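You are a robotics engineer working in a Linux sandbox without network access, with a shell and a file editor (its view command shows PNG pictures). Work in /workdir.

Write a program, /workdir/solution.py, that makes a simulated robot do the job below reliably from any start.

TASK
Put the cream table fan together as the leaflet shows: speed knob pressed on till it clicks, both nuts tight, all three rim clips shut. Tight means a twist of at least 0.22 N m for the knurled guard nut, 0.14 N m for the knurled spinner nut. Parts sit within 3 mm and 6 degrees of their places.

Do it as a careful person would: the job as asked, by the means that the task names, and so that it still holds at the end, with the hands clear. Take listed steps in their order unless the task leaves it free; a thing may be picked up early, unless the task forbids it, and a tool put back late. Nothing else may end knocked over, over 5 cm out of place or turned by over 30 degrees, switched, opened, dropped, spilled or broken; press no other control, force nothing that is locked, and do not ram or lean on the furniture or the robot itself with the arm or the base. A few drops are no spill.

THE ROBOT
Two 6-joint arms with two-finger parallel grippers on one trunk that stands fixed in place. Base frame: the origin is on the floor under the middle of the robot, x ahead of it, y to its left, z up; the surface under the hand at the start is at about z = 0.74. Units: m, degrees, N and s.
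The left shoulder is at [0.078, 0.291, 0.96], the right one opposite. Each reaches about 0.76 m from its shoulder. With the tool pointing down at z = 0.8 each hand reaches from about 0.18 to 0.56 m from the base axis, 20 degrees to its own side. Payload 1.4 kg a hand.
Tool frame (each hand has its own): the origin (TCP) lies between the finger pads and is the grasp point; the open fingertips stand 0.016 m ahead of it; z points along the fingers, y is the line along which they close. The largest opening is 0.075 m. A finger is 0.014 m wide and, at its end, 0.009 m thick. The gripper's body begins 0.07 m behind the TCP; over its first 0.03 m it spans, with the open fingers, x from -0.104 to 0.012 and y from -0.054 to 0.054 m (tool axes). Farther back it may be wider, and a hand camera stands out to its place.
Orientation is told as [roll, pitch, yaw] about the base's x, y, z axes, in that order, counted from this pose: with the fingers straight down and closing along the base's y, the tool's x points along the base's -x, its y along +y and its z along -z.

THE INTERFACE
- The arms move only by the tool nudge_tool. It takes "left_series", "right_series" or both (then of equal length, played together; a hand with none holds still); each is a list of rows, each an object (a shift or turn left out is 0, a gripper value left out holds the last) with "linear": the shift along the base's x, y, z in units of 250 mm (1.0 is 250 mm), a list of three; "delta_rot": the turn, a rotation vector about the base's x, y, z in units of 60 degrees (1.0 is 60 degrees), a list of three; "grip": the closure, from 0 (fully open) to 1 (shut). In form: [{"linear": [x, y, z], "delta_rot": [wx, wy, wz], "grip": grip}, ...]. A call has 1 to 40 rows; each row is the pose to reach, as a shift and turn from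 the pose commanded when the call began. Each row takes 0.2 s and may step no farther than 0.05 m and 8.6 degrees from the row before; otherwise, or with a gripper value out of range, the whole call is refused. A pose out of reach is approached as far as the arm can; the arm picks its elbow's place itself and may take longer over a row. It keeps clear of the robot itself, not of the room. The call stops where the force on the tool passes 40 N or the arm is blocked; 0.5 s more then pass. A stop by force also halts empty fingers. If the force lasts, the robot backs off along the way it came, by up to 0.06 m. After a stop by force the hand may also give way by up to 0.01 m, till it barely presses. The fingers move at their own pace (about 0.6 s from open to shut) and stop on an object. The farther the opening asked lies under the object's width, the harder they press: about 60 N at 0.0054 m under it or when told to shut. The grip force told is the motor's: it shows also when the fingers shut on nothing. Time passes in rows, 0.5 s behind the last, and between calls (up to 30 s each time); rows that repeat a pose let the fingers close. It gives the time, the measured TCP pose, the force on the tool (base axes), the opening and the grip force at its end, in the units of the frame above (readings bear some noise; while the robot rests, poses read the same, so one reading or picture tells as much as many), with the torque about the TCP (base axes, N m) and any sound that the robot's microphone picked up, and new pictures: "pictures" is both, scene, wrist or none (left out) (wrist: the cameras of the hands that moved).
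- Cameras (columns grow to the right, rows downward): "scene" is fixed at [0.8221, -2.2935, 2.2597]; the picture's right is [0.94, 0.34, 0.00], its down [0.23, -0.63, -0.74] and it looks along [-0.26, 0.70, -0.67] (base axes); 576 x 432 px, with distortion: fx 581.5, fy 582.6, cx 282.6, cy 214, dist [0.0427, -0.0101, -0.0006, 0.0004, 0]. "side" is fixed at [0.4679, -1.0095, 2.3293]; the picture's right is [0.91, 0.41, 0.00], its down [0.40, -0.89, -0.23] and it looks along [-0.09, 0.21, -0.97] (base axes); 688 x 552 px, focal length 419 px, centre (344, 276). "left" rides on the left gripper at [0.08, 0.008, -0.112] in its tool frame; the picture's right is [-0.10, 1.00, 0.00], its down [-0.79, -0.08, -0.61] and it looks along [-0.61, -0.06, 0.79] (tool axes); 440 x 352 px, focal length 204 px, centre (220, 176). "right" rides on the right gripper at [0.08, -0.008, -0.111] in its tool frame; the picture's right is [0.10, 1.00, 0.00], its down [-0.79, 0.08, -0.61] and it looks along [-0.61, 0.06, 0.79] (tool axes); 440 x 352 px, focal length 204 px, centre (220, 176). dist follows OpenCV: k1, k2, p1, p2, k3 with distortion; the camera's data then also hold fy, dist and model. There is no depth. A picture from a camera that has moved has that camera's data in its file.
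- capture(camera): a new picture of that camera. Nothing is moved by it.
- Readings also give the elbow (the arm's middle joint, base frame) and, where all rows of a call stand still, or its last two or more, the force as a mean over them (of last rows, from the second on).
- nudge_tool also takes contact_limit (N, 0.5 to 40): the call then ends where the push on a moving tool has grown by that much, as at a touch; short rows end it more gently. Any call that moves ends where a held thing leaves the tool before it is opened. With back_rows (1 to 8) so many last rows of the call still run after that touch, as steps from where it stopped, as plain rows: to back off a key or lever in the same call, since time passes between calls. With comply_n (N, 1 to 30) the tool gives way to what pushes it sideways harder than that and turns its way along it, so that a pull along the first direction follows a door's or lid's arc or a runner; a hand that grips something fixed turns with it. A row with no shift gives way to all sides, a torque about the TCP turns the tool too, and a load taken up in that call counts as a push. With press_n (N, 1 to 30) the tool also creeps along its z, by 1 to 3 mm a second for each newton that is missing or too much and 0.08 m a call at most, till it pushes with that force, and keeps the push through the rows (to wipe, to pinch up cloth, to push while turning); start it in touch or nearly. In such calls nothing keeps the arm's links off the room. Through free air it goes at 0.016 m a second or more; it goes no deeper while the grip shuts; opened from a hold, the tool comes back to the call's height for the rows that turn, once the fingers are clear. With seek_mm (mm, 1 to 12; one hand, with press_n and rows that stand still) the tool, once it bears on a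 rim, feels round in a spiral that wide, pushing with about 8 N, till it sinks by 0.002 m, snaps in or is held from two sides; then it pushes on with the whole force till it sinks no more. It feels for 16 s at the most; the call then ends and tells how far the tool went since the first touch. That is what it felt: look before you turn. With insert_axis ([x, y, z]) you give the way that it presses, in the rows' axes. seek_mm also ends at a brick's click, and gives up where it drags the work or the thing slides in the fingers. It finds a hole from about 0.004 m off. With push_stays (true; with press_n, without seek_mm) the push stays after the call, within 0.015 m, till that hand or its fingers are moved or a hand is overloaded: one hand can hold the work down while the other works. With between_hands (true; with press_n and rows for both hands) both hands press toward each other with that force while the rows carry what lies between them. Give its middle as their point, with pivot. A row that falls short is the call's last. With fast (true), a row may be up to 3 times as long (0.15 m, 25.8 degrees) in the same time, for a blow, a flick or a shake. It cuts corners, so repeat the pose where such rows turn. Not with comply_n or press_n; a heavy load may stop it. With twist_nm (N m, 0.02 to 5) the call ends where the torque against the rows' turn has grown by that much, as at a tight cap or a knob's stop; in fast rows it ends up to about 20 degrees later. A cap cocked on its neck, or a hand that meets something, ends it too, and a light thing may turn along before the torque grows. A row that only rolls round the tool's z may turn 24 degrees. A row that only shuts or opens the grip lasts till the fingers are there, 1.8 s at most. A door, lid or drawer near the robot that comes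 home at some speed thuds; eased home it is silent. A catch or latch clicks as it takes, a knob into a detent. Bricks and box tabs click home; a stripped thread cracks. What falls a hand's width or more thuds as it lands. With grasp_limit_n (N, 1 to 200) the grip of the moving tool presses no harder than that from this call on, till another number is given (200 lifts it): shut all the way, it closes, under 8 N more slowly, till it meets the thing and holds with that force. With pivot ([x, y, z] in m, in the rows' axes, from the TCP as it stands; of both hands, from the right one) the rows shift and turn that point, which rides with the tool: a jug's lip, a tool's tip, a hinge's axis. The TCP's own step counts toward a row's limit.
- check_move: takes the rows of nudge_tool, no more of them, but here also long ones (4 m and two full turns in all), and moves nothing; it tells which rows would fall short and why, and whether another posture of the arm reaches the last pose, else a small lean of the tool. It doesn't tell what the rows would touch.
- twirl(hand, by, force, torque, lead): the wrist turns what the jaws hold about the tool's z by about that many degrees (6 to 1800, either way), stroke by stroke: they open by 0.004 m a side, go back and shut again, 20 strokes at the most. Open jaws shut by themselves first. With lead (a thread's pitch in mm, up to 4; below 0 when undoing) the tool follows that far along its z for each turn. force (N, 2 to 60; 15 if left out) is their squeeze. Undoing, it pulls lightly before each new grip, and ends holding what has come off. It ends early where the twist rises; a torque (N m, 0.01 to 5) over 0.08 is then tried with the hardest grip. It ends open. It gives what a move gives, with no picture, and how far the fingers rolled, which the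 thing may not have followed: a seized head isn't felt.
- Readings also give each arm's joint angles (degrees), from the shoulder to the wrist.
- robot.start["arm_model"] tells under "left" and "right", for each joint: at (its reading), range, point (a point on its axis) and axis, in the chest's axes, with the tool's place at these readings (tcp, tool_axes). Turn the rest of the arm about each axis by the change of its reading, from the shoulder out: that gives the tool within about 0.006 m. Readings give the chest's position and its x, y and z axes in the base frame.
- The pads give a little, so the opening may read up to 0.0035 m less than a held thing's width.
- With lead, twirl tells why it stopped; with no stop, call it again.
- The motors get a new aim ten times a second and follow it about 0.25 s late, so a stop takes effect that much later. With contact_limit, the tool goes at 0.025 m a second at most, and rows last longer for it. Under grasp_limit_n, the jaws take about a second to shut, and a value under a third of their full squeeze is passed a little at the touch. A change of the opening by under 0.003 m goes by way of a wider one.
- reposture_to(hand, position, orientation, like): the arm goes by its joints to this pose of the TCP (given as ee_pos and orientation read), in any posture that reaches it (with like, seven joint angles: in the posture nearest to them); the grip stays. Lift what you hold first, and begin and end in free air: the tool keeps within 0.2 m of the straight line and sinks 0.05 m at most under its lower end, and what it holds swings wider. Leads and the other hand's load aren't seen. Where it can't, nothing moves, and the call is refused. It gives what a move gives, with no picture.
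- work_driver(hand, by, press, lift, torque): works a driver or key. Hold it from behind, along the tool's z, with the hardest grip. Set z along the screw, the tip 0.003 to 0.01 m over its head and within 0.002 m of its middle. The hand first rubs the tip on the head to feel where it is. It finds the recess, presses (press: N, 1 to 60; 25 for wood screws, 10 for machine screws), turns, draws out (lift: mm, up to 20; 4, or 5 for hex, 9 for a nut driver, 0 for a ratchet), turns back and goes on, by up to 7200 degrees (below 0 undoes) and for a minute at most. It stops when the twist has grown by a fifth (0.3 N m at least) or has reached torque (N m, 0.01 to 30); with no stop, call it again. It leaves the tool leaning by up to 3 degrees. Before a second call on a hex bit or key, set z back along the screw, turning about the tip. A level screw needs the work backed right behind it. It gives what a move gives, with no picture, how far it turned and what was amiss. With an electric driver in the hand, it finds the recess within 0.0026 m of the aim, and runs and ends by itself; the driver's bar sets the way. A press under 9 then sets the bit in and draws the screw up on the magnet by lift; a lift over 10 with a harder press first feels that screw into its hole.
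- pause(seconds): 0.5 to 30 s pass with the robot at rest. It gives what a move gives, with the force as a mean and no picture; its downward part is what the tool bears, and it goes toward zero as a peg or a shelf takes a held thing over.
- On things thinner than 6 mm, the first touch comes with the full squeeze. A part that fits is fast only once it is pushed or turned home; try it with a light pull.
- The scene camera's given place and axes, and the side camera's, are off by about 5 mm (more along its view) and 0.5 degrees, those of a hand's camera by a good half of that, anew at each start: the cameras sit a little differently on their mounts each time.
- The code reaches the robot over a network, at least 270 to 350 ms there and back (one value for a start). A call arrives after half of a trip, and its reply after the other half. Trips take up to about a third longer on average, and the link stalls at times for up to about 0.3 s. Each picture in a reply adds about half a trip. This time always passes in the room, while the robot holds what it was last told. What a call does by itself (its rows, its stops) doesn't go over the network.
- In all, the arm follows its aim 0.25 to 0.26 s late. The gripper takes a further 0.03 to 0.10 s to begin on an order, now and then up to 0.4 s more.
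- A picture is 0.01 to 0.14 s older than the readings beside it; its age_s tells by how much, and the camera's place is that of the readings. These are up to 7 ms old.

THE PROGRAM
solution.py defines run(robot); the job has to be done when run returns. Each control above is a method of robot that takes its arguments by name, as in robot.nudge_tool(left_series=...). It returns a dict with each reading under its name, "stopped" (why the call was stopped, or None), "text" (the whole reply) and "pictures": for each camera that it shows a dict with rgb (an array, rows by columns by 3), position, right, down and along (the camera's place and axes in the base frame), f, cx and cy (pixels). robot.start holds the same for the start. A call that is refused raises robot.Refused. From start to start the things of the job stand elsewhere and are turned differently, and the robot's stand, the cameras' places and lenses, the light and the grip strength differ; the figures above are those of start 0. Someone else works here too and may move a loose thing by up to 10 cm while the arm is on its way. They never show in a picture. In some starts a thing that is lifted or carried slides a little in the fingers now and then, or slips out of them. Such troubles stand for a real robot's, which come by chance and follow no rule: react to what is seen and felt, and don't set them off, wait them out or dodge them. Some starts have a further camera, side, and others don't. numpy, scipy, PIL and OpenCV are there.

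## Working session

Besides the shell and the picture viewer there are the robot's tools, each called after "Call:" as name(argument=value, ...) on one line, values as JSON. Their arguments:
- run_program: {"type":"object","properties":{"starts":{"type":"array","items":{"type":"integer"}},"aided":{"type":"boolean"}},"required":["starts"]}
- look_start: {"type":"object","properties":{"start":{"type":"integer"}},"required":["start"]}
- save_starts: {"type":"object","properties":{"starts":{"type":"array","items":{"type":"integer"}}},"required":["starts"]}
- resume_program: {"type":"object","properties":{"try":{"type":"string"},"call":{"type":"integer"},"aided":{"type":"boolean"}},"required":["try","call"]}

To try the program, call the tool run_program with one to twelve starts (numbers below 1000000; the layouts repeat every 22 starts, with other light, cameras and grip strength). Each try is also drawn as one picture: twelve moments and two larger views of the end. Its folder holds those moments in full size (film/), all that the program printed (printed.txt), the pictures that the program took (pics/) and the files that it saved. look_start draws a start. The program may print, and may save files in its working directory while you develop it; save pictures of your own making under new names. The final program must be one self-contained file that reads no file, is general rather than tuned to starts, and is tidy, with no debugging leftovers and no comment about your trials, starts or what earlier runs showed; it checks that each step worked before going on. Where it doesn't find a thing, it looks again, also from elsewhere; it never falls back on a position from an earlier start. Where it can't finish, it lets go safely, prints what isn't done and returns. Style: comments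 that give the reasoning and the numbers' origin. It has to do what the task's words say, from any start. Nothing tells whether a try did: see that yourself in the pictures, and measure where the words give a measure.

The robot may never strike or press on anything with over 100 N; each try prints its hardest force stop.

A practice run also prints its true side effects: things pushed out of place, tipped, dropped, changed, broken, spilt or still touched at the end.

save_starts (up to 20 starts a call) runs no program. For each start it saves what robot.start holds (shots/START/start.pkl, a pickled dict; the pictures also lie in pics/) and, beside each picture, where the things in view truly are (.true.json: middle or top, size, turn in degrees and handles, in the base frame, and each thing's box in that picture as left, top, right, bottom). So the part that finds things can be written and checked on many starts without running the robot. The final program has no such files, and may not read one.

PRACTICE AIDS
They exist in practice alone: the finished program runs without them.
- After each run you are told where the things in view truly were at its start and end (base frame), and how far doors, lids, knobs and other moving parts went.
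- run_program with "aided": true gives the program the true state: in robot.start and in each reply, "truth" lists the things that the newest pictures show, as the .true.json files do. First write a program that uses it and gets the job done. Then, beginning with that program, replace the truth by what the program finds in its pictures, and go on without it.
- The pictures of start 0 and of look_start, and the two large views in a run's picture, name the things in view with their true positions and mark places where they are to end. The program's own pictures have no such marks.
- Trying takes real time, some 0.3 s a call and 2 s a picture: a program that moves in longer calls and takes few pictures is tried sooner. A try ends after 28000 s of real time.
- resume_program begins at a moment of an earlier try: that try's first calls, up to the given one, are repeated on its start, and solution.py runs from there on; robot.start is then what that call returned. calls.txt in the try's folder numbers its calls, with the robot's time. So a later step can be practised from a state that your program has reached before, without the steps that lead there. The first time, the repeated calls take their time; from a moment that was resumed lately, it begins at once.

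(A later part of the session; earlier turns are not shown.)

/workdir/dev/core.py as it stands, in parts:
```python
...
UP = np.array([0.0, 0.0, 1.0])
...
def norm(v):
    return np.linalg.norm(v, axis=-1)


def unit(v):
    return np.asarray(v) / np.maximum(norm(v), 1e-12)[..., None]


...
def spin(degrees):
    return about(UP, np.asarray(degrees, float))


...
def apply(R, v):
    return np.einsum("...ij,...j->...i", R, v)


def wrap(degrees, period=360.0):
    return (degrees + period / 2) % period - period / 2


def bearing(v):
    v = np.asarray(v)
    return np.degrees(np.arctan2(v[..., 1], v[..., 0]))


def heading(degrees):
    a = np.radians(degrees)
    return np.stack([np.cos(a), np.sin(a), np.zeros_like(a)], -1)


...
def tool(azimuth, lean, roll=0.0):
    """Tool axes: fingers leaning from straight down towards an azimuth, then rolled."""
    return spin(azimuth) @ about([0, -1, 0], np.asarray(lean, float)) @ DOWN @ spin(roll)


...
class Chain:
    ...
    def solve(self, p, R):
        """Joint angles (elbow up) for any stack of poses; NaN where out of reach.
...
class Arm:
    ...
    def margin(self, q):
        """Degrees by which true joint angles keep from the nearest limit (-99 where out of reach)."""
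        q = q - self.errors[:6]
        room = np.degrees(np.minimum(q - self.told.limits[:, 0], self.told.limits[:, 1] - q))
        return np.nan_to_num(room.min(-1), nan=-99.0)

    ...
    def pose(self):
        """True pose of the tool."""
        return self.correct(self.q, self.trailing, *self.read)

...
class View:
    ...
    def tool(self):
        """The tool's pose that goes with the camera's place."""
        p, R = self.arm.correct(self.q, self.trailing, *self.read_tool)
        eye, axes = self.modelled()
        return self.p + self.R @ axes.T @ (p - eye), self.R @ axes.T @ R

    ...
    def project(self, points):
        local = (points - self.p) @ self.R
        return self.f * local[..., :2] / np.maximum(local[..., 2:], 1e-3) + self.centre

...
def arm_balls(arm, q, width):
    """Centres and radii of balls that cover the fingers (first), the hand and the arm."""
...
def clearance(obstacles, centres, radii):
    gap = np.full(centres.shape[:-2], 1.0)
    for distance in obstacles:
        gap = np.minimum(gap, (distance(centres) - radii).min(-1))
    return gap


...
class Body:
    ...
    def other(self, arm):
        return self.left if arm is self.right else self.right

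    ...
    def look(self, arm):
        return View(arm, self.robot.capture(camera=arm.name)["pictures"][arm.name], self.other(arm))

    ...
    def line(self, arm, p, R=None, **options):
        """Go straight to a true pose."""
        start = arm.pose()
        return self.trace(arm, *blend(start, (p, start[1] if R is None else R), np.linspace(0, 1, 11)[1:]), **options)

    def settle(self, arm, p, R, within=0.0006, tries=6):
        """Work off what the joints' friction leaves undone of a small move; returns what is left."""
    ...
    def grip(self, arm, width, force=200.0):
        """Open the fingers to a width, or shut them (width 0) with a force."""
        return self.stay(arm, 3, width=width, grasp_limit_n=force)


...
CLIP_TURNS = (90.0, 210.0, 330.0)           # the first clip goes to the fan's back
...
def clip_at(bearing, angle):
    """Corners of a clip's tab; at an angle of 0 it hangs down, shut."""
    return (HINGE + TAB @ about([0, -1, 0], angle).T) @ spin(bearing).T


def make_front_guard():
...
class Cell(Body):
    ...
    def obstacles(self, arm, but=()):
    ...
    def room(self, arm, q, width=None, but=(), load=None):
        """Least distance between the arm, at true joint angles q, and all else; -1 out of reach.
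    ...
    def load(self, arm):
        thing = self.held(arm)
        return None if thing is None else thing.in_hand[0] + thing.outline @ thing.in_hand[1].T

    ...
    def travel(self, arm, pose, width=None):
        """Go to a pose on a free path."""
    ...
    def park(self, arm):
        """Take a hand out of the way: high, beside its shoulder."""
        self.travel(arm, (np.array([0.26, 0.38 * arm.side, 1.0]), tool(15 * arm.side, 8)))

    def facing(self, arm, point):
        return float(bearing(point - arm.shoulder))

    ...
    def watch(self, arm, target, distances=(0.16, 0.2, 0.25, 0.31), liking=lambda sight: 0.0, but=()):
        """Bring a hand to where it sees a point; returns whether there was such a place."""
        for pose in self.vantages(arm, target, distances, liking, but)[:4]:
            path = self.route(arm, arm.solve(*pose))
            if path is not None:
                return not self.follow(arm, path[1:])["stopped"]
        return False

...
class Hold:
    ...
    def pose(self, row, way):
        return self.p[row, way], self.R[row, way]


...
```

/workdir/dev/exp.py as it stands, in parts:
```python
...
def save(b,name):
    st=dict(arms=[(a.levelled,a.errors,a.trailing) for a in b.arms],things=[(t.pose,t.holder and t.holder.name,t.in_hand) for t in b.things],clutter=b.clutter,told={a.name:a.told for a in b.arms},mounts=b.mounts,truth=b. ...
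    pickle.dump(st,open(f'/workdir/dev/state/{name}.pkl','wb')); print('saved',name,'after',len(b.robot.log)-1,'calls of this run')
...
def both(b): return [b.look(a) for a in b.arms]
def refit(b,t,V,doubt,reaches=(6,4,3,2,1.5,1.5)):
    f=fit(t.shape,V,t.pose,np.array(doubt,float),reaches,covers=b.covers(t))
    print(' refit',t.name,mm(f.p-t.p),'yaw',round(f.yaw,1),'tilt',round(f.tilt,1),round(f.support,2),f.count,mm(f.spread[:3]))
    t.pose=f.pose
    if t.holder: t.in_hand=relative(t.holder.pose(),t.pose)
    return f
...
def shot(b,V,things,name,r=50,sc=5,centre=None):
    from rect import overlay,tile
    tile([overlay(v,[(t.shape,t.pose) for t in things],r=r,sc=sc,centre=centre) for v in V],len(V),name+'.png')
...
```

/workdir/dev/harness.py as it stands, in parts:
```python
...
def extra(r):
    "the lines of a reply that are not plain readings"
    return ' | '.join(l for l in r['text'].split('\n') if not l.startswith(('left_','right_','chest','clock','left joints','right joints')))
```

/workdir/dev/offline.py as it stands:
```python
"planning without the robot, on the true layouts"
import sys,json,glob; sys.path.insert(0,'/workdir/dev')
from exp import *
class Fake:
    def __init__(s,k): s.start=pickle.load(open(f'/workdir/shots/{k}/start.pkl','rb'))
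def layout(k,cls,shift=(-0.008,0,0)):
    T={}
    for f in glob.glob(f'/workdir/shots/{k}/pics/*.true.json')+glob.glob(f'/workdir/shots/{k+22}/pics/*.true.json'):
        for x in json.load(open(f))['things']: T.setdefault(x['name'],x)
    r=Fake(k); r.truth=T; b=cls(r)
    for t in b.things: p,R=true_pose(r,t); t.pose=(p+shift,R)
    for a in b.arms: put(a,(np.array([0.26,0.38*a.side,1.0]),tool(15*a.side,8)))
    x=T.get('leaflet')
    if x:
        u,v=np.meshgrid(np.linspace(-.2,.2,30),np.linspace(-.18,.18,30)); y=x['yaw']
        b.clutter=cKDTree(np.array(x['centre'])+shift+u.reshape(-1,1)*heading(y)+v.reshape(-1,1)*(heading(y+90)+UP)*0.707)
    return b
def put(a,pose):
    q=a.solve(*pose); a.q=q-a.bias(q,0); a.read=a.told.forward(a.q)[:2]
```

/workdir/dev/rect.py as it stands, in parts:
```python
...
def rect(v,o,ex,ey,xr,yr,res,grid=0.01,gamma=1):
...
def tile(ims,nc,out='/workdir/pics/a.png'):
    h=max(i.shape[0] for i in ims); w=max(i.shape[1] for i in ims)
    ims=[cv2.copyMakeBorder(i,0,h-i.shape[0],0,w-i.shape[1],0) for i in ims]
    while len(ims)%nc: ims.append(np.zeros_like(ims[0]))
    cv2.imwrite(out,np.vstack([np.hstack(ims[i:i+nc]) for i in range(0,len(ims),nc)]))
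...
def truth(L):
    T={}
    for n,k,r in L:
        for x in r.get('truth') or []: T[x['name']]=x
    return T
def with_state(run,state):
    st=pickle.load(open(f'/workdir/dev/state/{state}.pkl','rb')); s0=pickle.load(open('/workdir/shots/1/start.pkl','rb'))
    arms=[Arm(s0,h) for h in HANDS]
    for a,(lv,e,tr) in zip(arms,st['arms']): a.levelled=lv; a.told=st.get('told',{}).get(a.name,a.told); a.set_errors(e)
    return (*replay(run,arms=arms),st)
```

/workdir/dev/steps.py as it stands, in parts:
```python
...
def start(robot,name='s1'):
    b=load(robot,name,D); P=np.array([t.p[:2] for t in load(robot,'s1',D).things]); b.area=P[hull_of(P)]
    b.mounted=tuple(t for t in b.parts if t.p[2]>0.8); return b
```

View /workdir/pics/a.png

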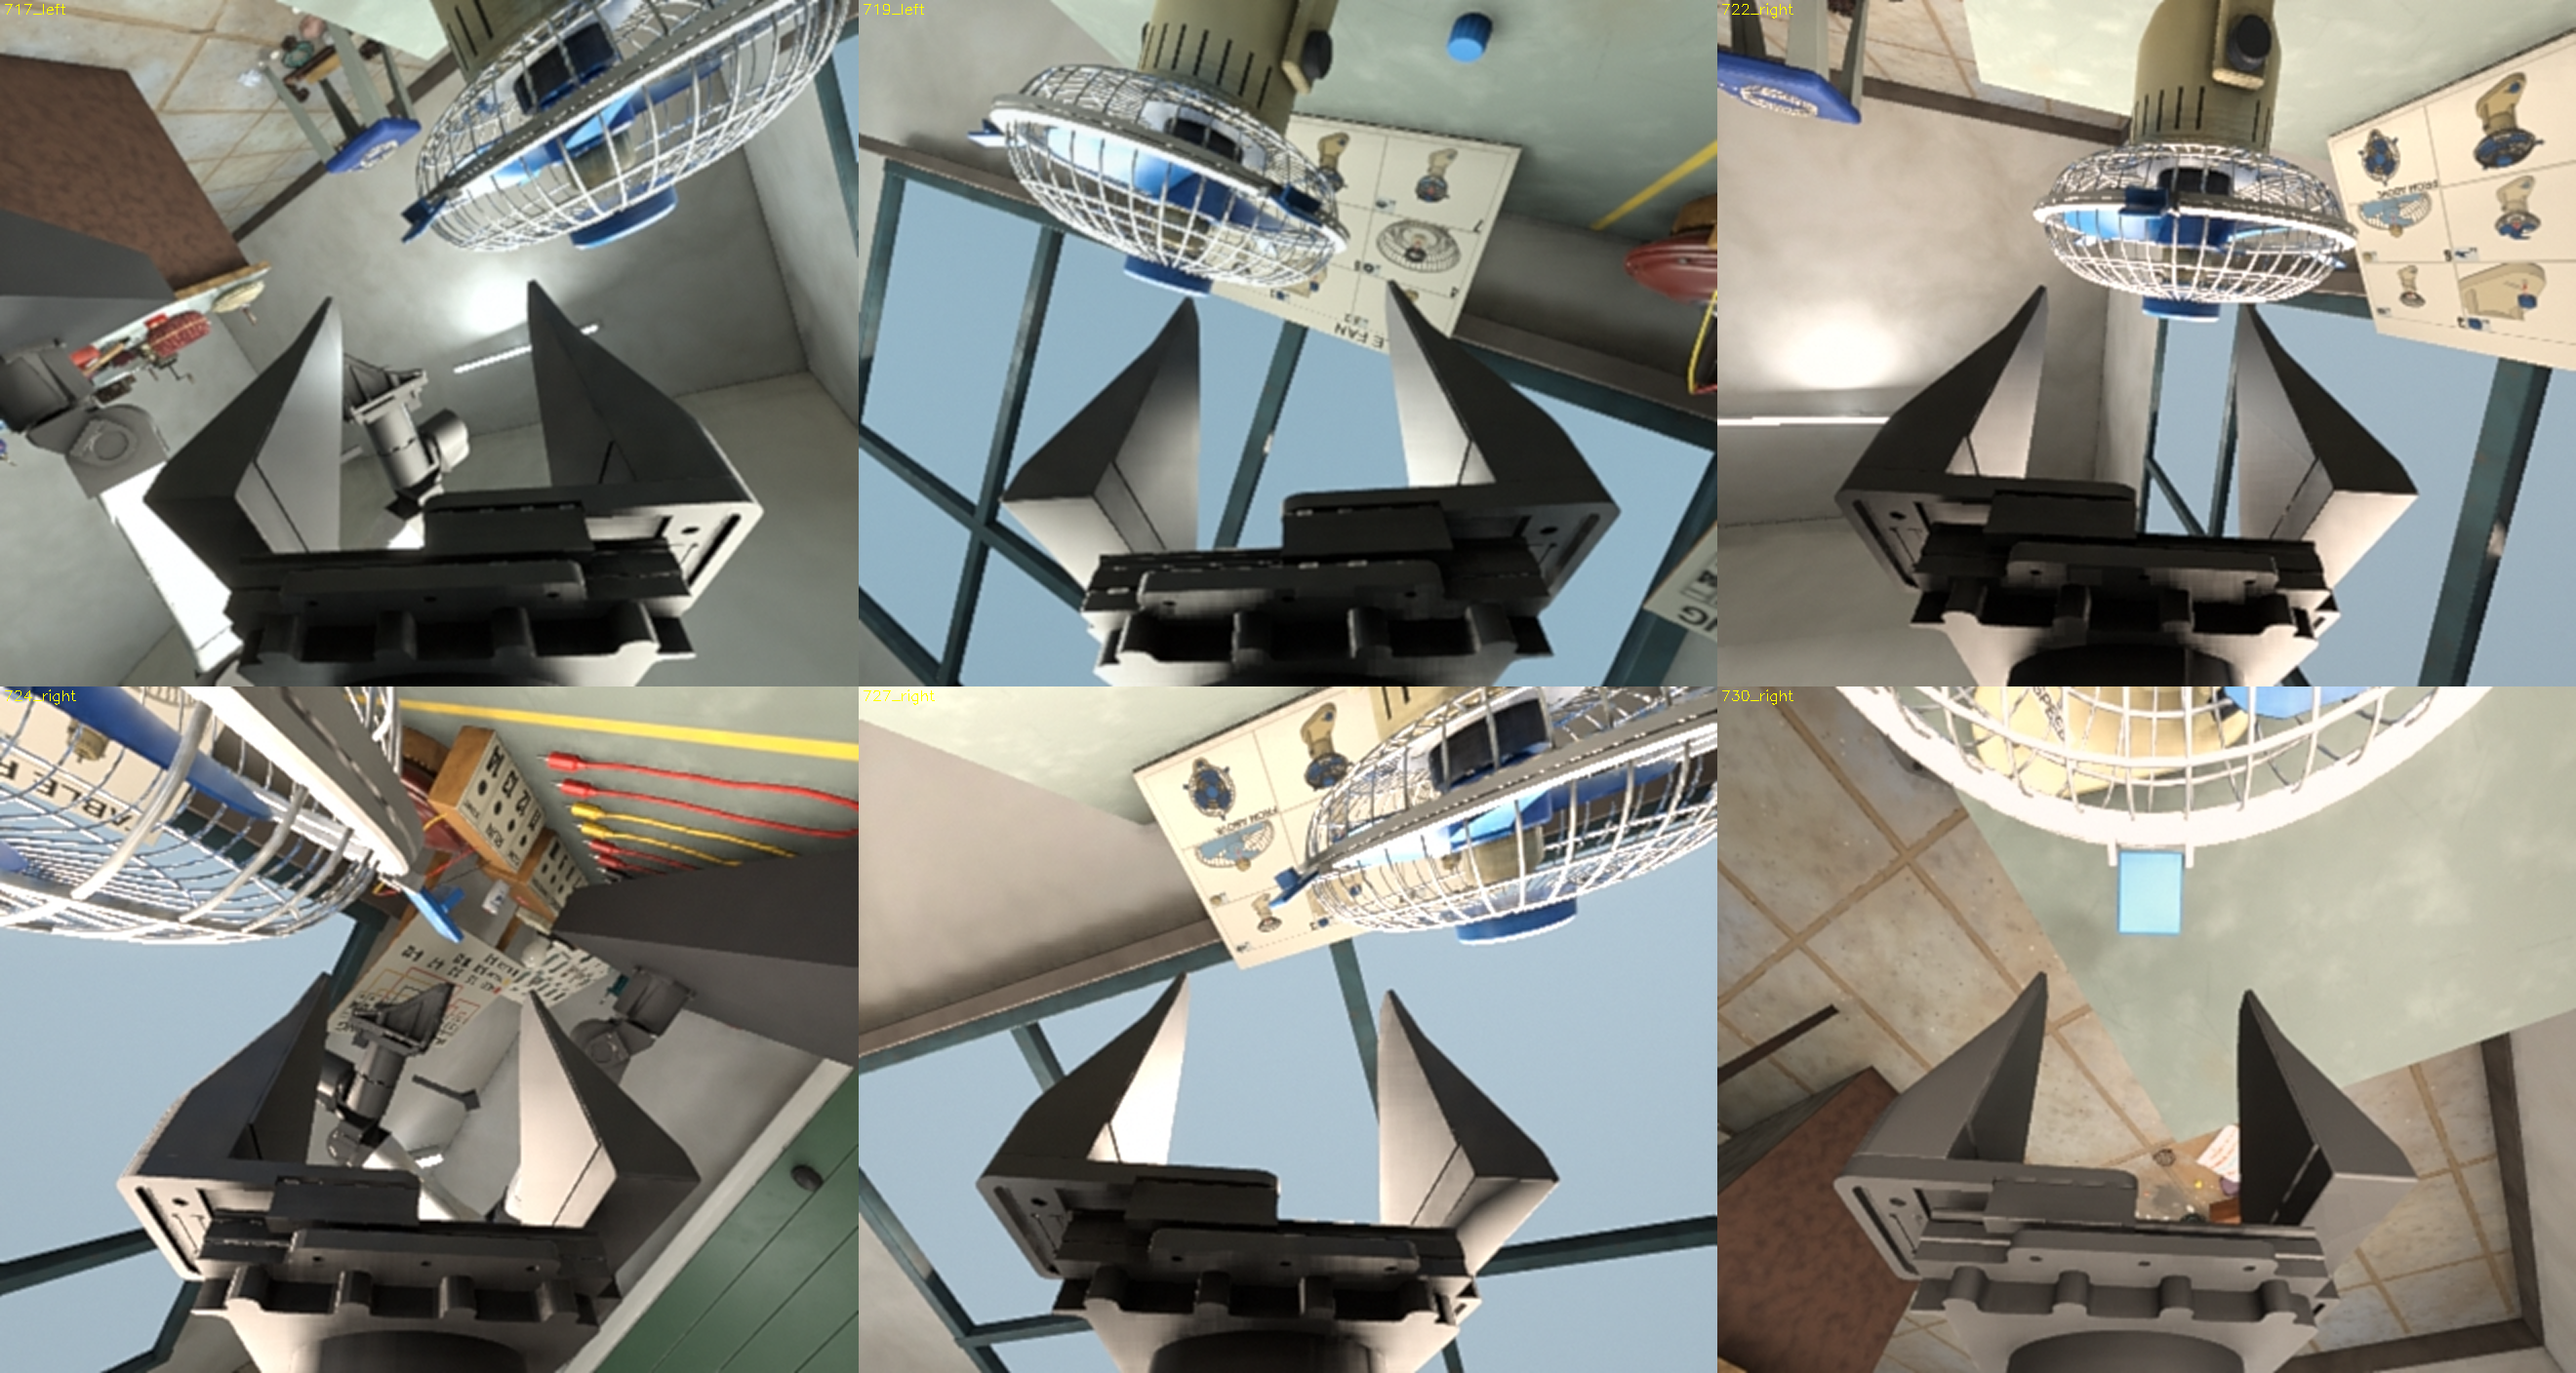

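View /workdir/runs/024_start1/film.png

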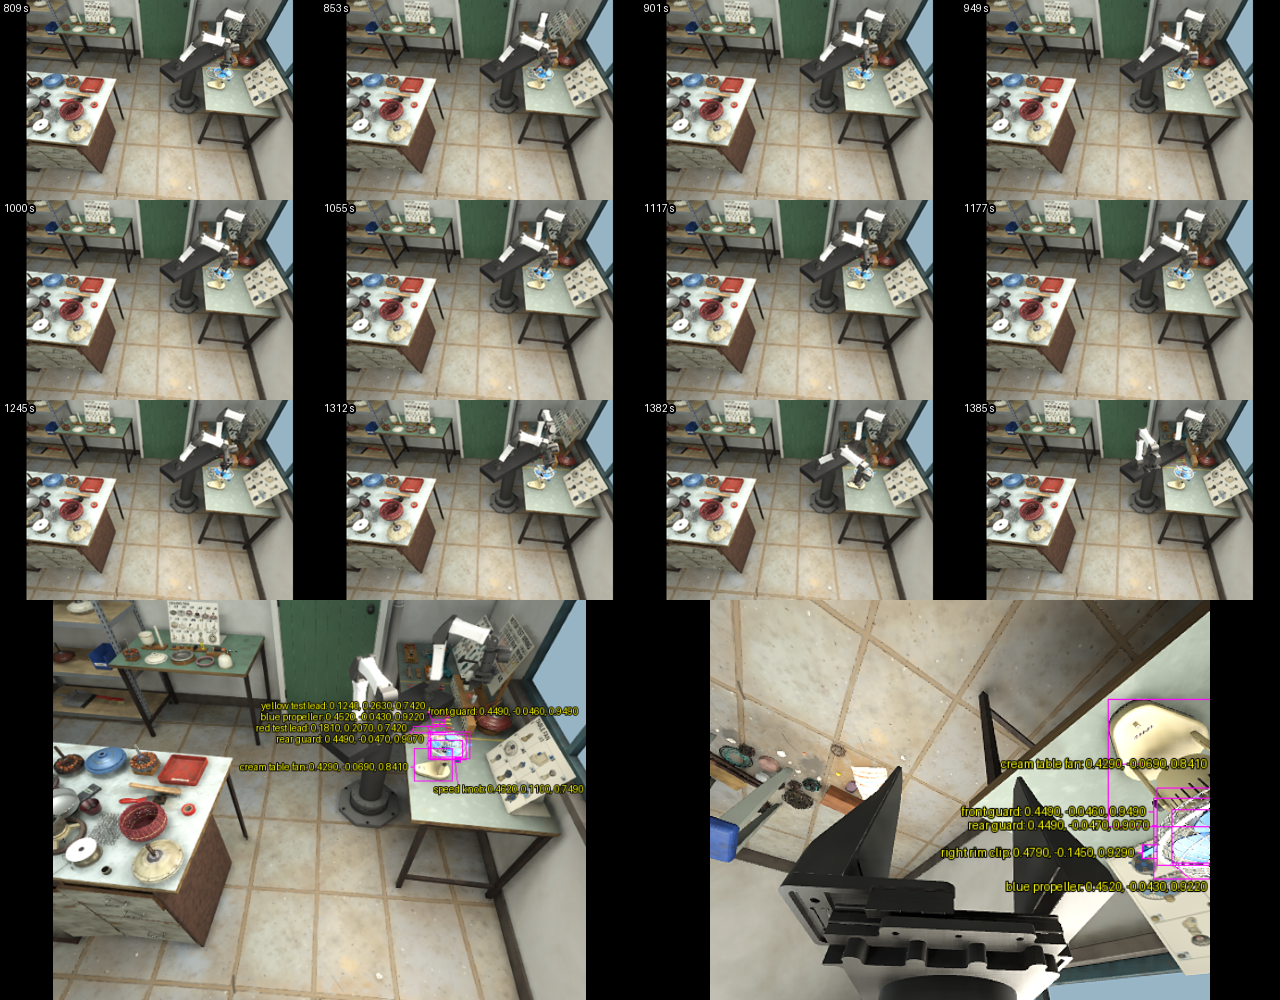

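```bash
cd /workdir && cat > /tmp/c1.py <<'E'
import sys; sys.path.insert(0,'/workdir/dev')
from rect import *
L,arms,V,st=with_state('024_start1','f1')
names=['fan','knob','rear','nut','prop','spin','front']
g=st['things'][6][0]; print(g[0],bearing(g[1][:,0]))
ims=[]
for v in V[-6:]:
    best=None
    for c in CLIP_TURNS:
        e=g[1]@heading(c); t=g[0]+0.1*e; d=unit(t-v.p); u=v.project(t)
        if 0<u[0]<440 and 0<u[1]<250 and abs(d@np.cross(UP,e))>0.6: 
            print(v.k,c,d@np.cross(UP,e),norm(t-v.p))
            ims.append(rect(v,g[0],e,UP,(0.07,0.13),(-0.025,0.03),0.0001,grid=0.005))
tile(ims,3)
E
python3 /tmp/c1.py; grep -n -i "clip" runs/024_start1/printed.txt | head; python3 - <<'E'
import pickle
L=pickle.load(open('/workdir/runs/024_start1/log.pkl','rb'))
T={}
for n,k,r in L:
    for x in r.get('truth') or []: T[x['name']]=x
for k,x in T.items():
    if 'clip' in k or 'guard' in k or 'fan' in k: print(x)
E
```

```text
[ 0.4435 -0.0533  0.9226] -44.03855015233106
47 210.0 0.8330370162019626 0.15944640158643877
49 330.0 0.8568408036282095 0.28166740623575837
52 90.0 -0.7781484500122473 0.30471364826605474
54 210.0 -0.9680635830818721 0.10674463460537993
57 330.0 0.907524404520108 0.16023138059203515
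{'name': 'cream table fan', 'centre': [0.429, -0.069, 0.841], 'size': [0.124, 0.184, 0.203], 'yaw': -43.0, 'tilt': 0, 'foot_top_z': [0.74, 0.943]}
{'name': 'rear guard', 'centre': [0.449, -0.047, 0.907], 'size': [0.18, 0.18, 0.034], 'yaw': -41.0, 'tilt': 0, 'foot_top_z': [0.89, 0.924]}
{'name': 'front guard', 'centre': [0.449, -0.046, 0.949], 'size': [0.187, 0.187, 0.056], 'yaw': -43.0, 'tilt': 0, 'foot_top_z': [0.921, 0.977]}
{'name': 'knurled guard nut', 'centre': [0.449, -0.047, 0.899], 'size': [0.045, 0.045, 0.015], 'yaw': 112.0, 'tilt': 0, 'foot_top_z': [0.892, 0.907]}
{'name': 'back rim clip', 'centre': [0.519, 0.029, 0.929], 'moves': 'turns', 'axis': [0.73, -0.68, 0.0], 'pivot': [0.513, 0.023, 0.927], 'now': 109.9, 'shut_open': [0.0, 110.0]}
{'name': 'left rim clip', 'centre': [0.348, -0.023, 0.929], 'moves': 'turns', 'axis': [0.22, 0.97, 0.0], 'pivot': [0.356, -0.025, 0.927], 'now': 109.9, 'shut_open': [0.0, 110.0]}
{'name': 'right rim clip', 'centre': [0.479, -0.145, 0.929], 'moves': 'turns', 'axis': [-0.96, -0.29, 0.0], 'pivot': [0.476, -0.138, 0.927], 'now': 109.9, 'shut_open': [0.0, 110.0]}
```

View /workdir/pics/a.png

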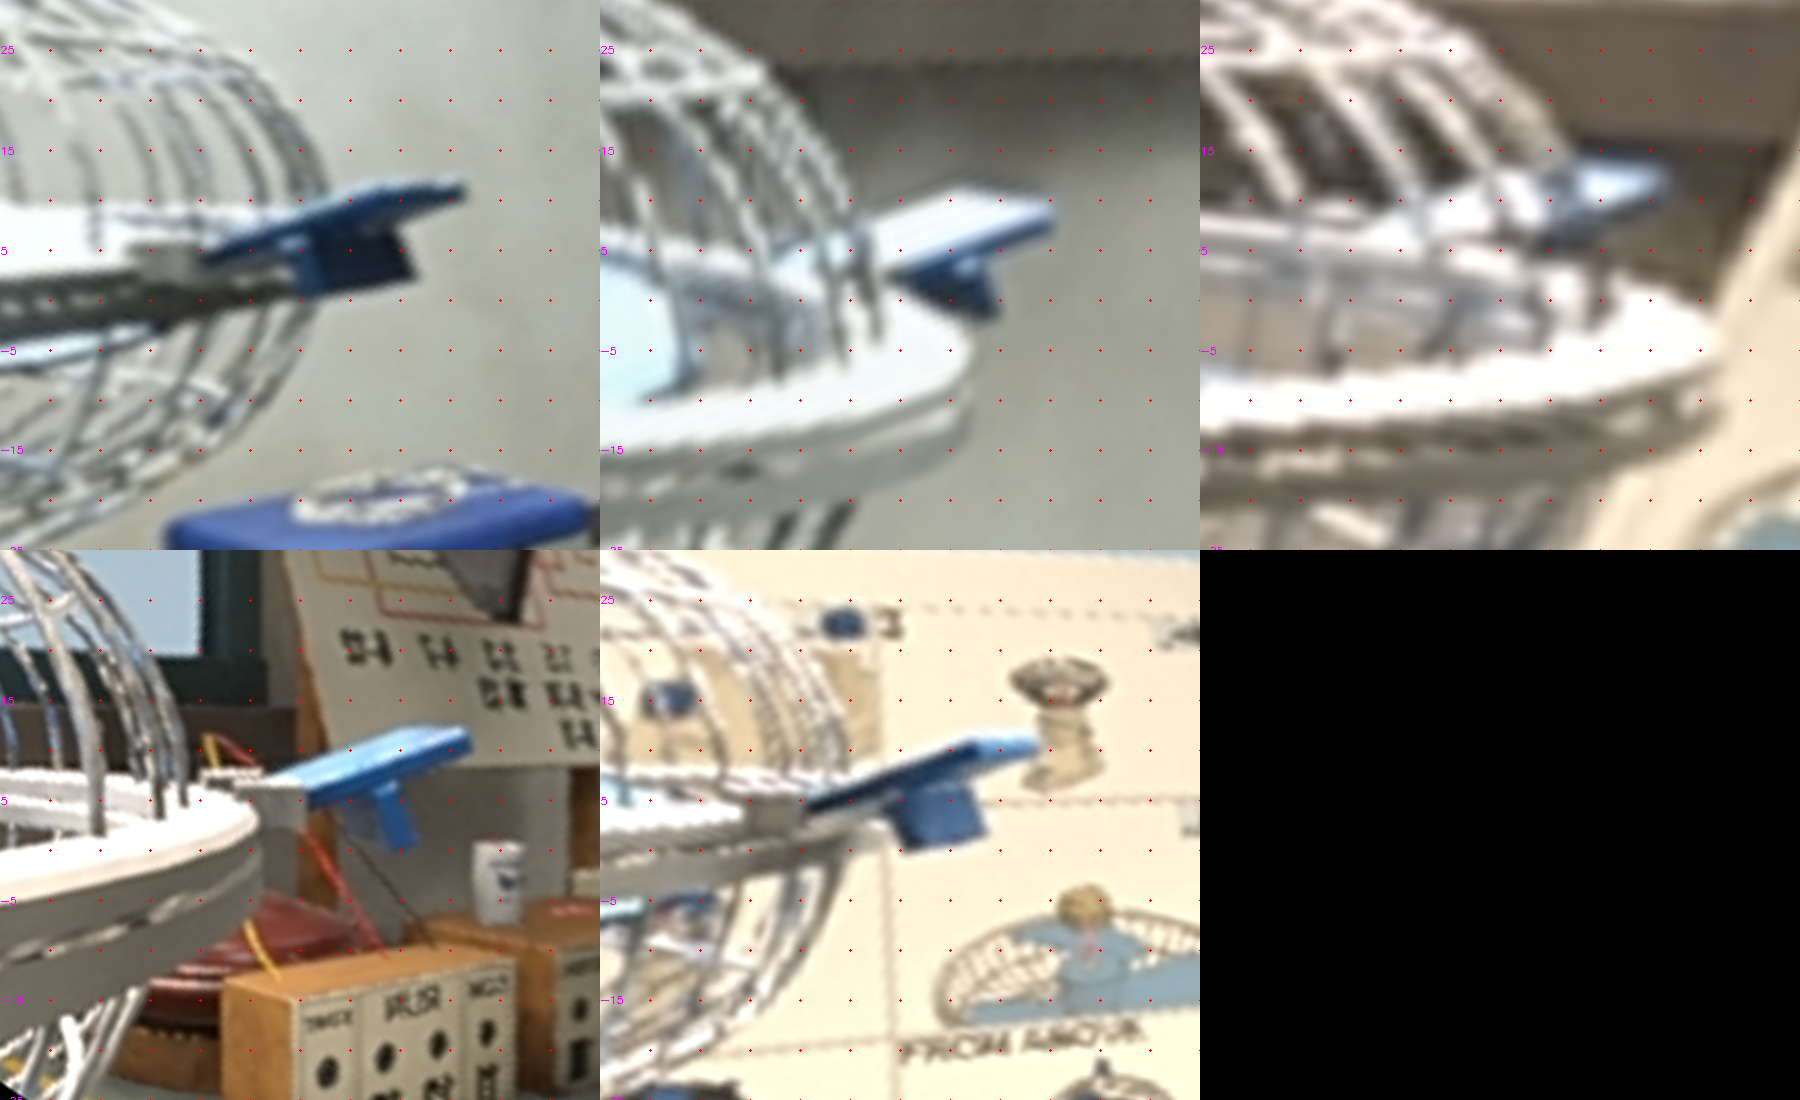

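```bash
cd /workdir && cat > dev/clips.py <<'E'
from steps import *
KNUCKLE=np.array([0,0,0.010]); ARC=0.0185
def guard_shape(angles):
    s=make_front_guard().shape; s.marks=s.marks[:2]+[clip_at(a,t) for a,t in zip(CLIP_TURNS,angles)]; return s
def arc(g,c,R,phi,radius=ARC):
    e=g.pose[1]@heading(c); a=np.radians(np.asarray(phi,float))[...,None]
    return g.at(spin(c)@HINGE)+radius*(np.sin(a)*e-np.cos(a)*UP)-apply(R,KNUCKLE)
def pushers(b,arm,c,show=False):
    g=b.front; e=g.pose[1]@heading(c)
    az,lean,roll=(x.ravel() for x in np.meshgrid(b.facing(arm,g.p)+np.arange(-120,121,10.),np.arange(0,91,10.),[0,-45,45,-90,90]))
    R=tool(az,lean,roll); good=np.ones(len(R),bool); margin=np.full(len(R),99.); room=np.full(len(R),1.)
    bodies=g.bodies; g.bodies=bodies[:-3]
    for phi,rad in ((150,0.045),(150,ARC),(90,ARC),(25,ARC),(60,0.04)):
        q=arm.solve(arc(g,c,R,phi,rad),R); margin=np.minimum(margin,arm.margin(q)); good&=margin>6
        cs,rs=arm_balls(arm,q[good],0); keep=np.r_[np.tile(FINGER_POINTS[:,2],2)<0.004,np.ones(len(rs)-FINGER_COUNT,bool)]
        room[good]=np.minimum(room[good],clearance(b.obstacles(arm),cs[:,keep],rs[keep])); good&=room>0.004
    g.bodies=bodies
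    mark=np.where(good,1+R[:,:,2]@unit(-e-UP)+40*np.minimum(room,0.012)+np.minimum(margin,20)/40-0.001*abs(roll),-1); k=mark.argmax()
    return mark[k],R[k],(round(float(wrap(az[k]-bearing(e)))),lean[k],roll[k],round(room[k],4),round(margin[k]))
E
cat > /tmp/o1.py <<'E'
import sys; sys.path.insert(0,'/workdir/dev')
from offline import *
from clips import *
for k in range(22):
    b=layout(k,D)
    for t,z in ((b.rear,FACE),(b.nut,.151),(b.propeller,.169),(b.spinner,.195),(b.front,.181)): t.pose=(b.fan.at([0,0,z]),b.fan.pose[1])
    print(k,round(b.fan.yaw),end=' ')
    for c in CLIP_TURNS:
        print('|',end=' ')
        for a in b.arms:
            m,R,info=pushers(b,a,c); print(a.name[0],'%.2f'%m,' '.join(map(str,info)) if m>0 else '',end='; ')
    print()
E
python3 /tmp/o1.py
```

```text
0 -42 | l 2.68 -141 60.0 -45 0.0099 21; r -1.00 ; | l 2.86 179 60.0 90 0.0135 38; r 2.85 175 60.0 -90 0.0131 28; | l -1.00 ; r 2.81 155 60.0 45 0.0112 28; 
1 -42 | l 2.67 -140 60.0 -45 0.0099 21; r -1.00 ; | l 2.86 180 60.0 90 0.0135 38; r 2.85 175 60.0 -90 0.0132 28; | l -1.00 ; r 2.82 155 60.0 45 0.0113 28; 
2 -41 | l 2.70 -143 60.0 -45 0.0101 20; r -1.00 ; | l 2.86 177 60.0 90 0.0134 39; r 2.85 -177 60.0 -90 0.0133 30; | l -1.00 ; r 2.81 153 60.0 45 0.0113 28; 
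3 -45 | l 2.34 -127 80.0 0 0.0074 26; r -1.00 ; | l 2.89 -177 70.0 0 0.0131 44; r 2.89 -177 70.0 0 0.0131 35; | l -1.00 ; r 2.70 143 60.0 45 0.0102 23; 
4 -54 | l 2.40 -129 70.0 0 0.0061 22; r -1.00 ; | l 2.89 -179 70.0 0 0.0132 33; r 2.85 -176 60.0 -90 0.0133 28; | l -1.00 ; r 2.84 164 60.0 45 0.0112 28; 
5 -37 | l 2.73 -145 60.0 -45 0.0104 27; r -1.00 ; | l 2.84 -175 50.0 90 0.0108 41; r 2.85 175 60.0 -90 0.0132 28; | l -1.00 ; r 2.81 155 60.0 45 0.0112 28; 
6 -50 | l 2.52 -132 70.0 -45 0.0096 20; r -1.00 ; | l 2.86 168 70.0 0 0.0118 24; r 2.85 -177 60.0 -90 0.0133 28; | l -1.00 ; r 2.84 163 60.0 45 0.0112 28; 
7 -37 | l 2.71 -144 70.0 -45 0.012 20; r -1.00 ; | l 2.88 176 70.0 0 0.013 37; r 2.89 178 70.0 0 0.0124 23; | l -1.00 ; r 2.76 148 60.0 45 0.0109 28; 
8 -45 | l 2.53 -138 70.0 0 0.0075 21; r -1.00 ; | l 2.89 -178 70.0 0 0.0132 39; r 2.89 -176 70.0 0 0.013 22; | l -1.00 ; r 2.81 154 60.0 45 0.0113 28; 
9 -48 | l 2.49 -134 70.0 0 0.0071 22; r -1.00 ; | l 2.88 176 70.0 0 0.0129 42; r 2.88 -176 70.0 0 0.013 23; | l -1.00 ; r 2.81 154 60.0 45 0.0112 29; 
10 140 | l 2.55 139 60.0 0 0.0058 22; r 2.88 179 70.0 0 0.0132 20; | l -1.00 ; r -1.00 ; | l 2.89 179 70.0 0 0.0132 38; r 2.52 -131 60.0 -45 0.0078 25; 
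11 -41 | l 2.68 -141 70.0 -45 0.0116 20; r -1.00 ; | l 2.86 179 60.0 90 0.0135 39; r 2.86 -178 60.0 -90 0.0134 30; | l -1.00 ; r 2.80 152 60.0 45 0.0113 28; 
12 -52 | l 2.34 -125 70.0 0 0.0054 22; r -1.00 ; | l 2.88 -175 70.0 0 0.0128 32; r 2.86 -177 70.0 0 0.0131 19; | l -1.00 ; r 2.84 163 60.0 45 0.0112 29; 
13 -34 | l 2.64 -139 70.0 -45 0.0111 29; r -1.00 ; | l 2.89 -179 70.0 0 0.0132 31; r 2.88 -175 70.0 0 0.0129 24; | l -1.00 ; r 2.59 135 60.0 45 0.0087 24; 
14 -47 | l 2.60 -137 70.0 -45 0.0106 20; r -1.00 ; | l 2.85 -177 60.0 90 0.0134 39; r 2.86 180 60.0 -90 0.0134 28; | l -1.00 ; r 2.83 160 60.0 45 0.0112 28; 
15 -40 | l 2.65 -139 70.0 -45 0.0113 20; r -1.00 ; | l 2.88 171 70.0 0 0.0121 32; r 2.85 -176 60.0 -90 0.0133 31; | l -1.00 ; r 2.81 154 60.0 45 0.0112 28; 
16 -43 | l 2.63 -138 70.0 -45 0.011 20; r -1.00 ; | l 2.86 -178 60.0 90 0.0134 39; r 2.85 176 60.0 -90 0.0133 28; | l -1.00 ; r 2.82 156 60.0 45 0.0113 29; 
17 -47 | l 2.32 -126 80.0 0 0.0071 26; r -1.00 ; | l 2.88 -176 70.0 0 0.013 44; r 2.88 175 70.0 0 0.0129 25; | l -1.00 ; r 2.73 145 60.0 45 0.0104 25; 
18 -41 | l 2.50 -133 80.0 -45 0.0112 24; r -1.00 ; | l 2.89 177 70.0 0 0.0132 42; r 2.89 179 70.0 0 0.0132 32; | l -1.00 ; r 2.66 139 60.0 45 0.0097 25; 
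19 -53 | l 2.47 -129 70.0 -45 0.0089 21; r -1.00 ; | l 2.89 -179 70.0 0 0.0132 30; r 2.85 -176 60.0 -90 0.0132 28; | l -1.00 ; r 2.84 164 60.0 45 0.0111 28; 
20 -39 | l 2.61 -145 70.0 0 0.0083 22; r -1.00 ; | l 2.88 175 70.0 0 0.0129 40; r 2.89 -178 70.0 0 0.0131 31; | l -1.00 ; r 2.69 142 60.0 45 0.01 27; 
21 138 | l 2.69 142 70.0 45 0.0117 20; r 2.89 -178 70.0 0 0.0132 20; | l -1.00 ; r -1.00 ; | l 2.89 -178 70.0 0 0.0132 38; r 2.47 -128 60.0 -45 0.0072 23; 
```

```bash
cd /workdir && cat > solution.py <<'E'
import sys
sys.path.insert(0,'/workdir/dev')
from clips import *
CN={90.:'back rim clip',210.:'left rim clip',330.:'right rim clip'}
def run(robot):
    b=start(robot,'f1')
    try: go(b)
    finally: b.robot.save()
def go(b):
    g=b.front; angles=[110,110,110]
    g.pose[0][2]=TABLE+0.181
    for c,arm in ((330.,b.right),(90.,b.left),(210.,b.right)):
        o=b.other(arm); m,R,info=pushers(b,arm,c); print(c,arm.name,info)
        e=g.pose[1]@heading(c)
        b.grip(arm,0,30)
        b.travel(arm,(arc(g,c,R,150,0.045),R))
        print('watch',b.watch(o,g.at(spin(c)@HINGE),liking=lambda v:-abs(v@e),but=[g,b.rear]))
        V=both(b); g.shape=guard_shape(angles); refit(b,g,V,[.003,.003,.002,1,1,3],(4,3,2,1.5)); shot(b,V,[g],'clip%d'%c,r=100,sc=3)
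        b.line(arm,arc(g,c,R,150,0.025),R,step=0.01); b.settle(arm,arc(g,c,R,150),R,within=0.001)
        lead=b.lag(arm); print('lag',mm(lead[0]))
        def show(tag):
            t=b.robot.truth; tip=arm.pose()[0]+arm.pose()[1]@KNUCKLE-g.at(spin(c)@HINGE); l=b.lag(arm)[0]
            print(tag,'tip r,z',mm([tip@e,tip[2]]),'lag',mm([l@e,l[2]]),'F',np.round([arm.force@e,arm.force[2]],1),'clip',t[CN[c]]['now'],'g',tr(b,g)[:3],'fan',tr(b,b.fan)[:3],[x for x in extra(b.reply).split('|') if 'heard' in x])
        for phi in (135,120,105,90,75,60,50,40,30,22,15):
            b.line(arm,arc(g,c,R,phi),R,lead=lead,step=0.003); show(phi)
            if phi in (120,90,60,30,15): b.look(o)
        for d in (0.002,0.004,0.006):
            if b.robot.truth[CN[c]]['now']<2: break
            b.line(arm,arc(g,c,R,15)-d*e,R,lead=lead,step=0.002); show(d)
        both(b)
        b.line(arm,arc(g,c,R,60,0.04),R,step=0.01); show('back'); both(b); angles[CLIP_TURNS.index(c)]=0
        b.park(o); b.park(arm)
E
```

```text
(no output)
```

Call:
resume_program(try="024_start1", call=649, aided=true)

```text
start 1: the program crashed; ended at 1505 s after 95 calls; force stops 0; side effects: none; picture: runs/025_start1/film.png
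truly, at the start (base frame, m): cream table fan middle [0.429, -0.07, 0.841], turned -42.0 degrees; rear guard middle [0.563, -0.206, 0.757], turned -38.0 degrees; blue propeller middle [0.67, -0.009, 0.753], turned 39.0 degrees; front guard middle [0.289, 0.08, 0.768], turned -35.0 degrees; speed knob middle [0.462, 0.11, 0.749], turned 54.0 degrees; knurled guard nut middle [0.514, 0.054, 0.747], turned 136.0 degrees; knurled spinner nut middle [0.354, 0.254, 0.749], turned -148.0 degrees; back rim clip middle [0.349, 0.164, 0.748], turned to 110.0 degrees (shut 0.0, open 110.0); right rim clip middle [0.332, -0.014, 0.748], turned to 110.0 degrees (shut 0.0, open 110.0); left rim clip middle [0.186, 0.09, 0.748], turned to 110.0 degrees (shut 0.0, open 110.0); red plug middle [0.288, 0.285, 0.746], turned -45.0 degrees; red test lead middle [0.181, 0.207, 0.742]; red plug middle [0.26, 0.314, 0.746], turned -45.0 degrees; yellow plug middle [0.232, 0.342, 0.746], turned -45.0 degrees; yellow test lead middle [0.124, 0.263, 0.742]; red plug middle [0.175, 0.398, 0.746], turned -45.0 degrees
truly, at the end (base frame, m): cream table fan middle [0.429, -0.069, 0.841], turned -43.0 degrees; rear guard middle [0.449, -0.047, 0.907], turned -41.0 degrees; blue propeller middle [0.452, -0.043, 0.922], turned 90.0 degrees; front guard middle [0.449, -0.048, 0.949], turned -37.0 degrees; speed knob middle [0.462, 0.11, 0.749], turned 54.0 degrees; knurled guard nut middle [0.449, -0.047, 0.899], turned 112.0 degrees; knurled spinner nut middle [0.449, -0.047, 0.945], turned -61.0 degrees; left rim clip middle [0.349, -0.035, 0.92], turned to 41.7 degrees (shut 0.0, open 110.0); back rim clip middle [0.506, 0.028, 0.919], turned to 0.0 degrees (shut 0.0, open 110.0);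 right rim clip middle [0.485, -0.134, 0.919], turned to 0.0 degrees (shut 0.0, open 110.0); yellow plug middle [0.232, 0.342, 0.746], turned -45.0 degrees; yellow plug middle [0.203, 0.37, 0.746], turned -45.0 degrees; red plug middle [0.26, 0.314, 0.746], turned -45.0 degrees; red plug middle [0.175, 0.398, 0.746], turned -45.0 degrees; red plug middle [0.288, 0.285, 0.746], turned -45.0 degrees; red test lead middle [0.181, 0.207, 0.742]
truly, parts that move: back rim clip turns from 0 (shut) to 110 (open) degrees: 110 at the start, -0 to 110 on the way, 0 at the end; right rim clip turns from 0 (shut) to 110 (open) degrees: 110 at the start, 0 to 110 on the way, 0 at the end; left rim clip turns from 0 (shut) to 110 (open) degrees: 110 at the start, 41.4 to 110 on the way, 41.7 at the end
4 g ([0.448, -0.047, 0.949], -40.0, 0) fan ([0.429, -0.069, 0.841], -43.0, 0) []
75 tip r,z [15.7 -1.8] lag [-0.4 -4. ] F [-0.4  0. ] clip 58.3 g ([0.448, -0.047, 0.949], -40.0, 0) fan ([0.429, -0.069, 0.841], -43.0, 0) []
60 tip r,z [15.3 -6.8] lag [-1.2 -3.5] F [0.7 0. ] clip 51.3 g ([0.448, -0.047, 0.949], -40.0, 0) fan ([0.429, -0.069, 0.841], -43.0, 0) []
50 tip r,z [15.1 -9.3] lag [-3.1 -3.6] F [0.1 0.3] clip 51.3 g ([0.448, -0.047, 0.949], -40.0, 0) fan ([0.429, -0.069, 0.841], -43.0, 0) []
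40 tip r,z [ 12.2 -12.9] lag [-2.9 -2.2] F [-0.9  0.4] clip 51.3 g ([0.448, -0.047, 0.949], -40.0, 0) fan ([0.429, -0.069, 0.841], -43.0, 0) []
30 tip r,z [  8.8 -14.3] lag [-2.2 -2.7] F [-0.4  1.1] clip 50.8 g ([0.448, -0.048, 0.949], -40.0, 0) fan ([0.429, -0.069, 0.841], -43.0, 0) []
22 tip r,z [  6.8 -14.7] lag [-2.6 -3.3] F [0.6 0.7] clip 49.3 g ([0.448, -0.048, 0.949], -40.0, 0) fan ([0.429, -0.069, 0.841], -43.0, 0) []
15 tip r,z [  4.3 -15.4] lag [-2.2 -3.4] F [0.2 0.7] clip 42.6 g ([0.449, -0.048, 0.949], -40.0, 0) fan ([0.429, -0.069, 0.841], -43.0, 0) []
0.002 tip r,z [  2.4 -17.7] lag [-2.3 -1.1] F [-0.6 -1. ] clip 41.4 g ([0.449, -0.048, 0.949], -39.0, 0) fan ([0.429, -0.069, 0.841], -43.0, 0) []
0.004 tip r,z [  0.4 -18.6] lag [-2.4 -0.3] F [ 1.4 -0.1] clip 41.4 g ([0.449, -0.048, 0.949], -39.0, 0) fan ([0.429, -0.069, 0.841], -43.0, 0) []
0.006 tip r,z [ -1.4 -19.7] lag [-2.6  0.9] F [0.3 1.3] clip 41.4 g ([0.449, -0.048, 0.949], -39.0, 0) fan ([0.429, -0.069, 0.841], -43.0, 0) []
back tip r,z [ 33.3 -20.7] lag [0.  0.8] F [-1.7  0. ] clip 41.7 g ([0.449, -0.048, 0.949], -37.0, 0) fan ([0.429, -0.069, 0.841], -43.0, 0) []
Traceback (most recent call last):
  File "solution.py", line 7, in run
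    try: go(b)
         ~~^^^
  File "solution.py", line 32, in go
    b.park(o); b.park(arm)
               ~~~~~~^^^^^
  File "/workdir/dev/core.py", line 1043, in park
    self.travel(arm, (np.array([0.26, 0.38 * arm.side, 1.0]), tool(15 * arm.side, 8)))
    ~~~~~~~~~~~^^^^^^^^^^^^^^^^^^^^^^^^^^^^^^^^^^^^^^^^^^^^^^^^^^^^^^^^^^^^^^^^^^^^^^^
  File "/workdir/dev/core.py", line 1036, in travel
    raise Trouble(f"the {arm.name} hand finds no free way to {np.round(pose[0], 3)}")
core.Trouble: the right hand finds no free way to [ 0.26 -0.38  1.  ]
```

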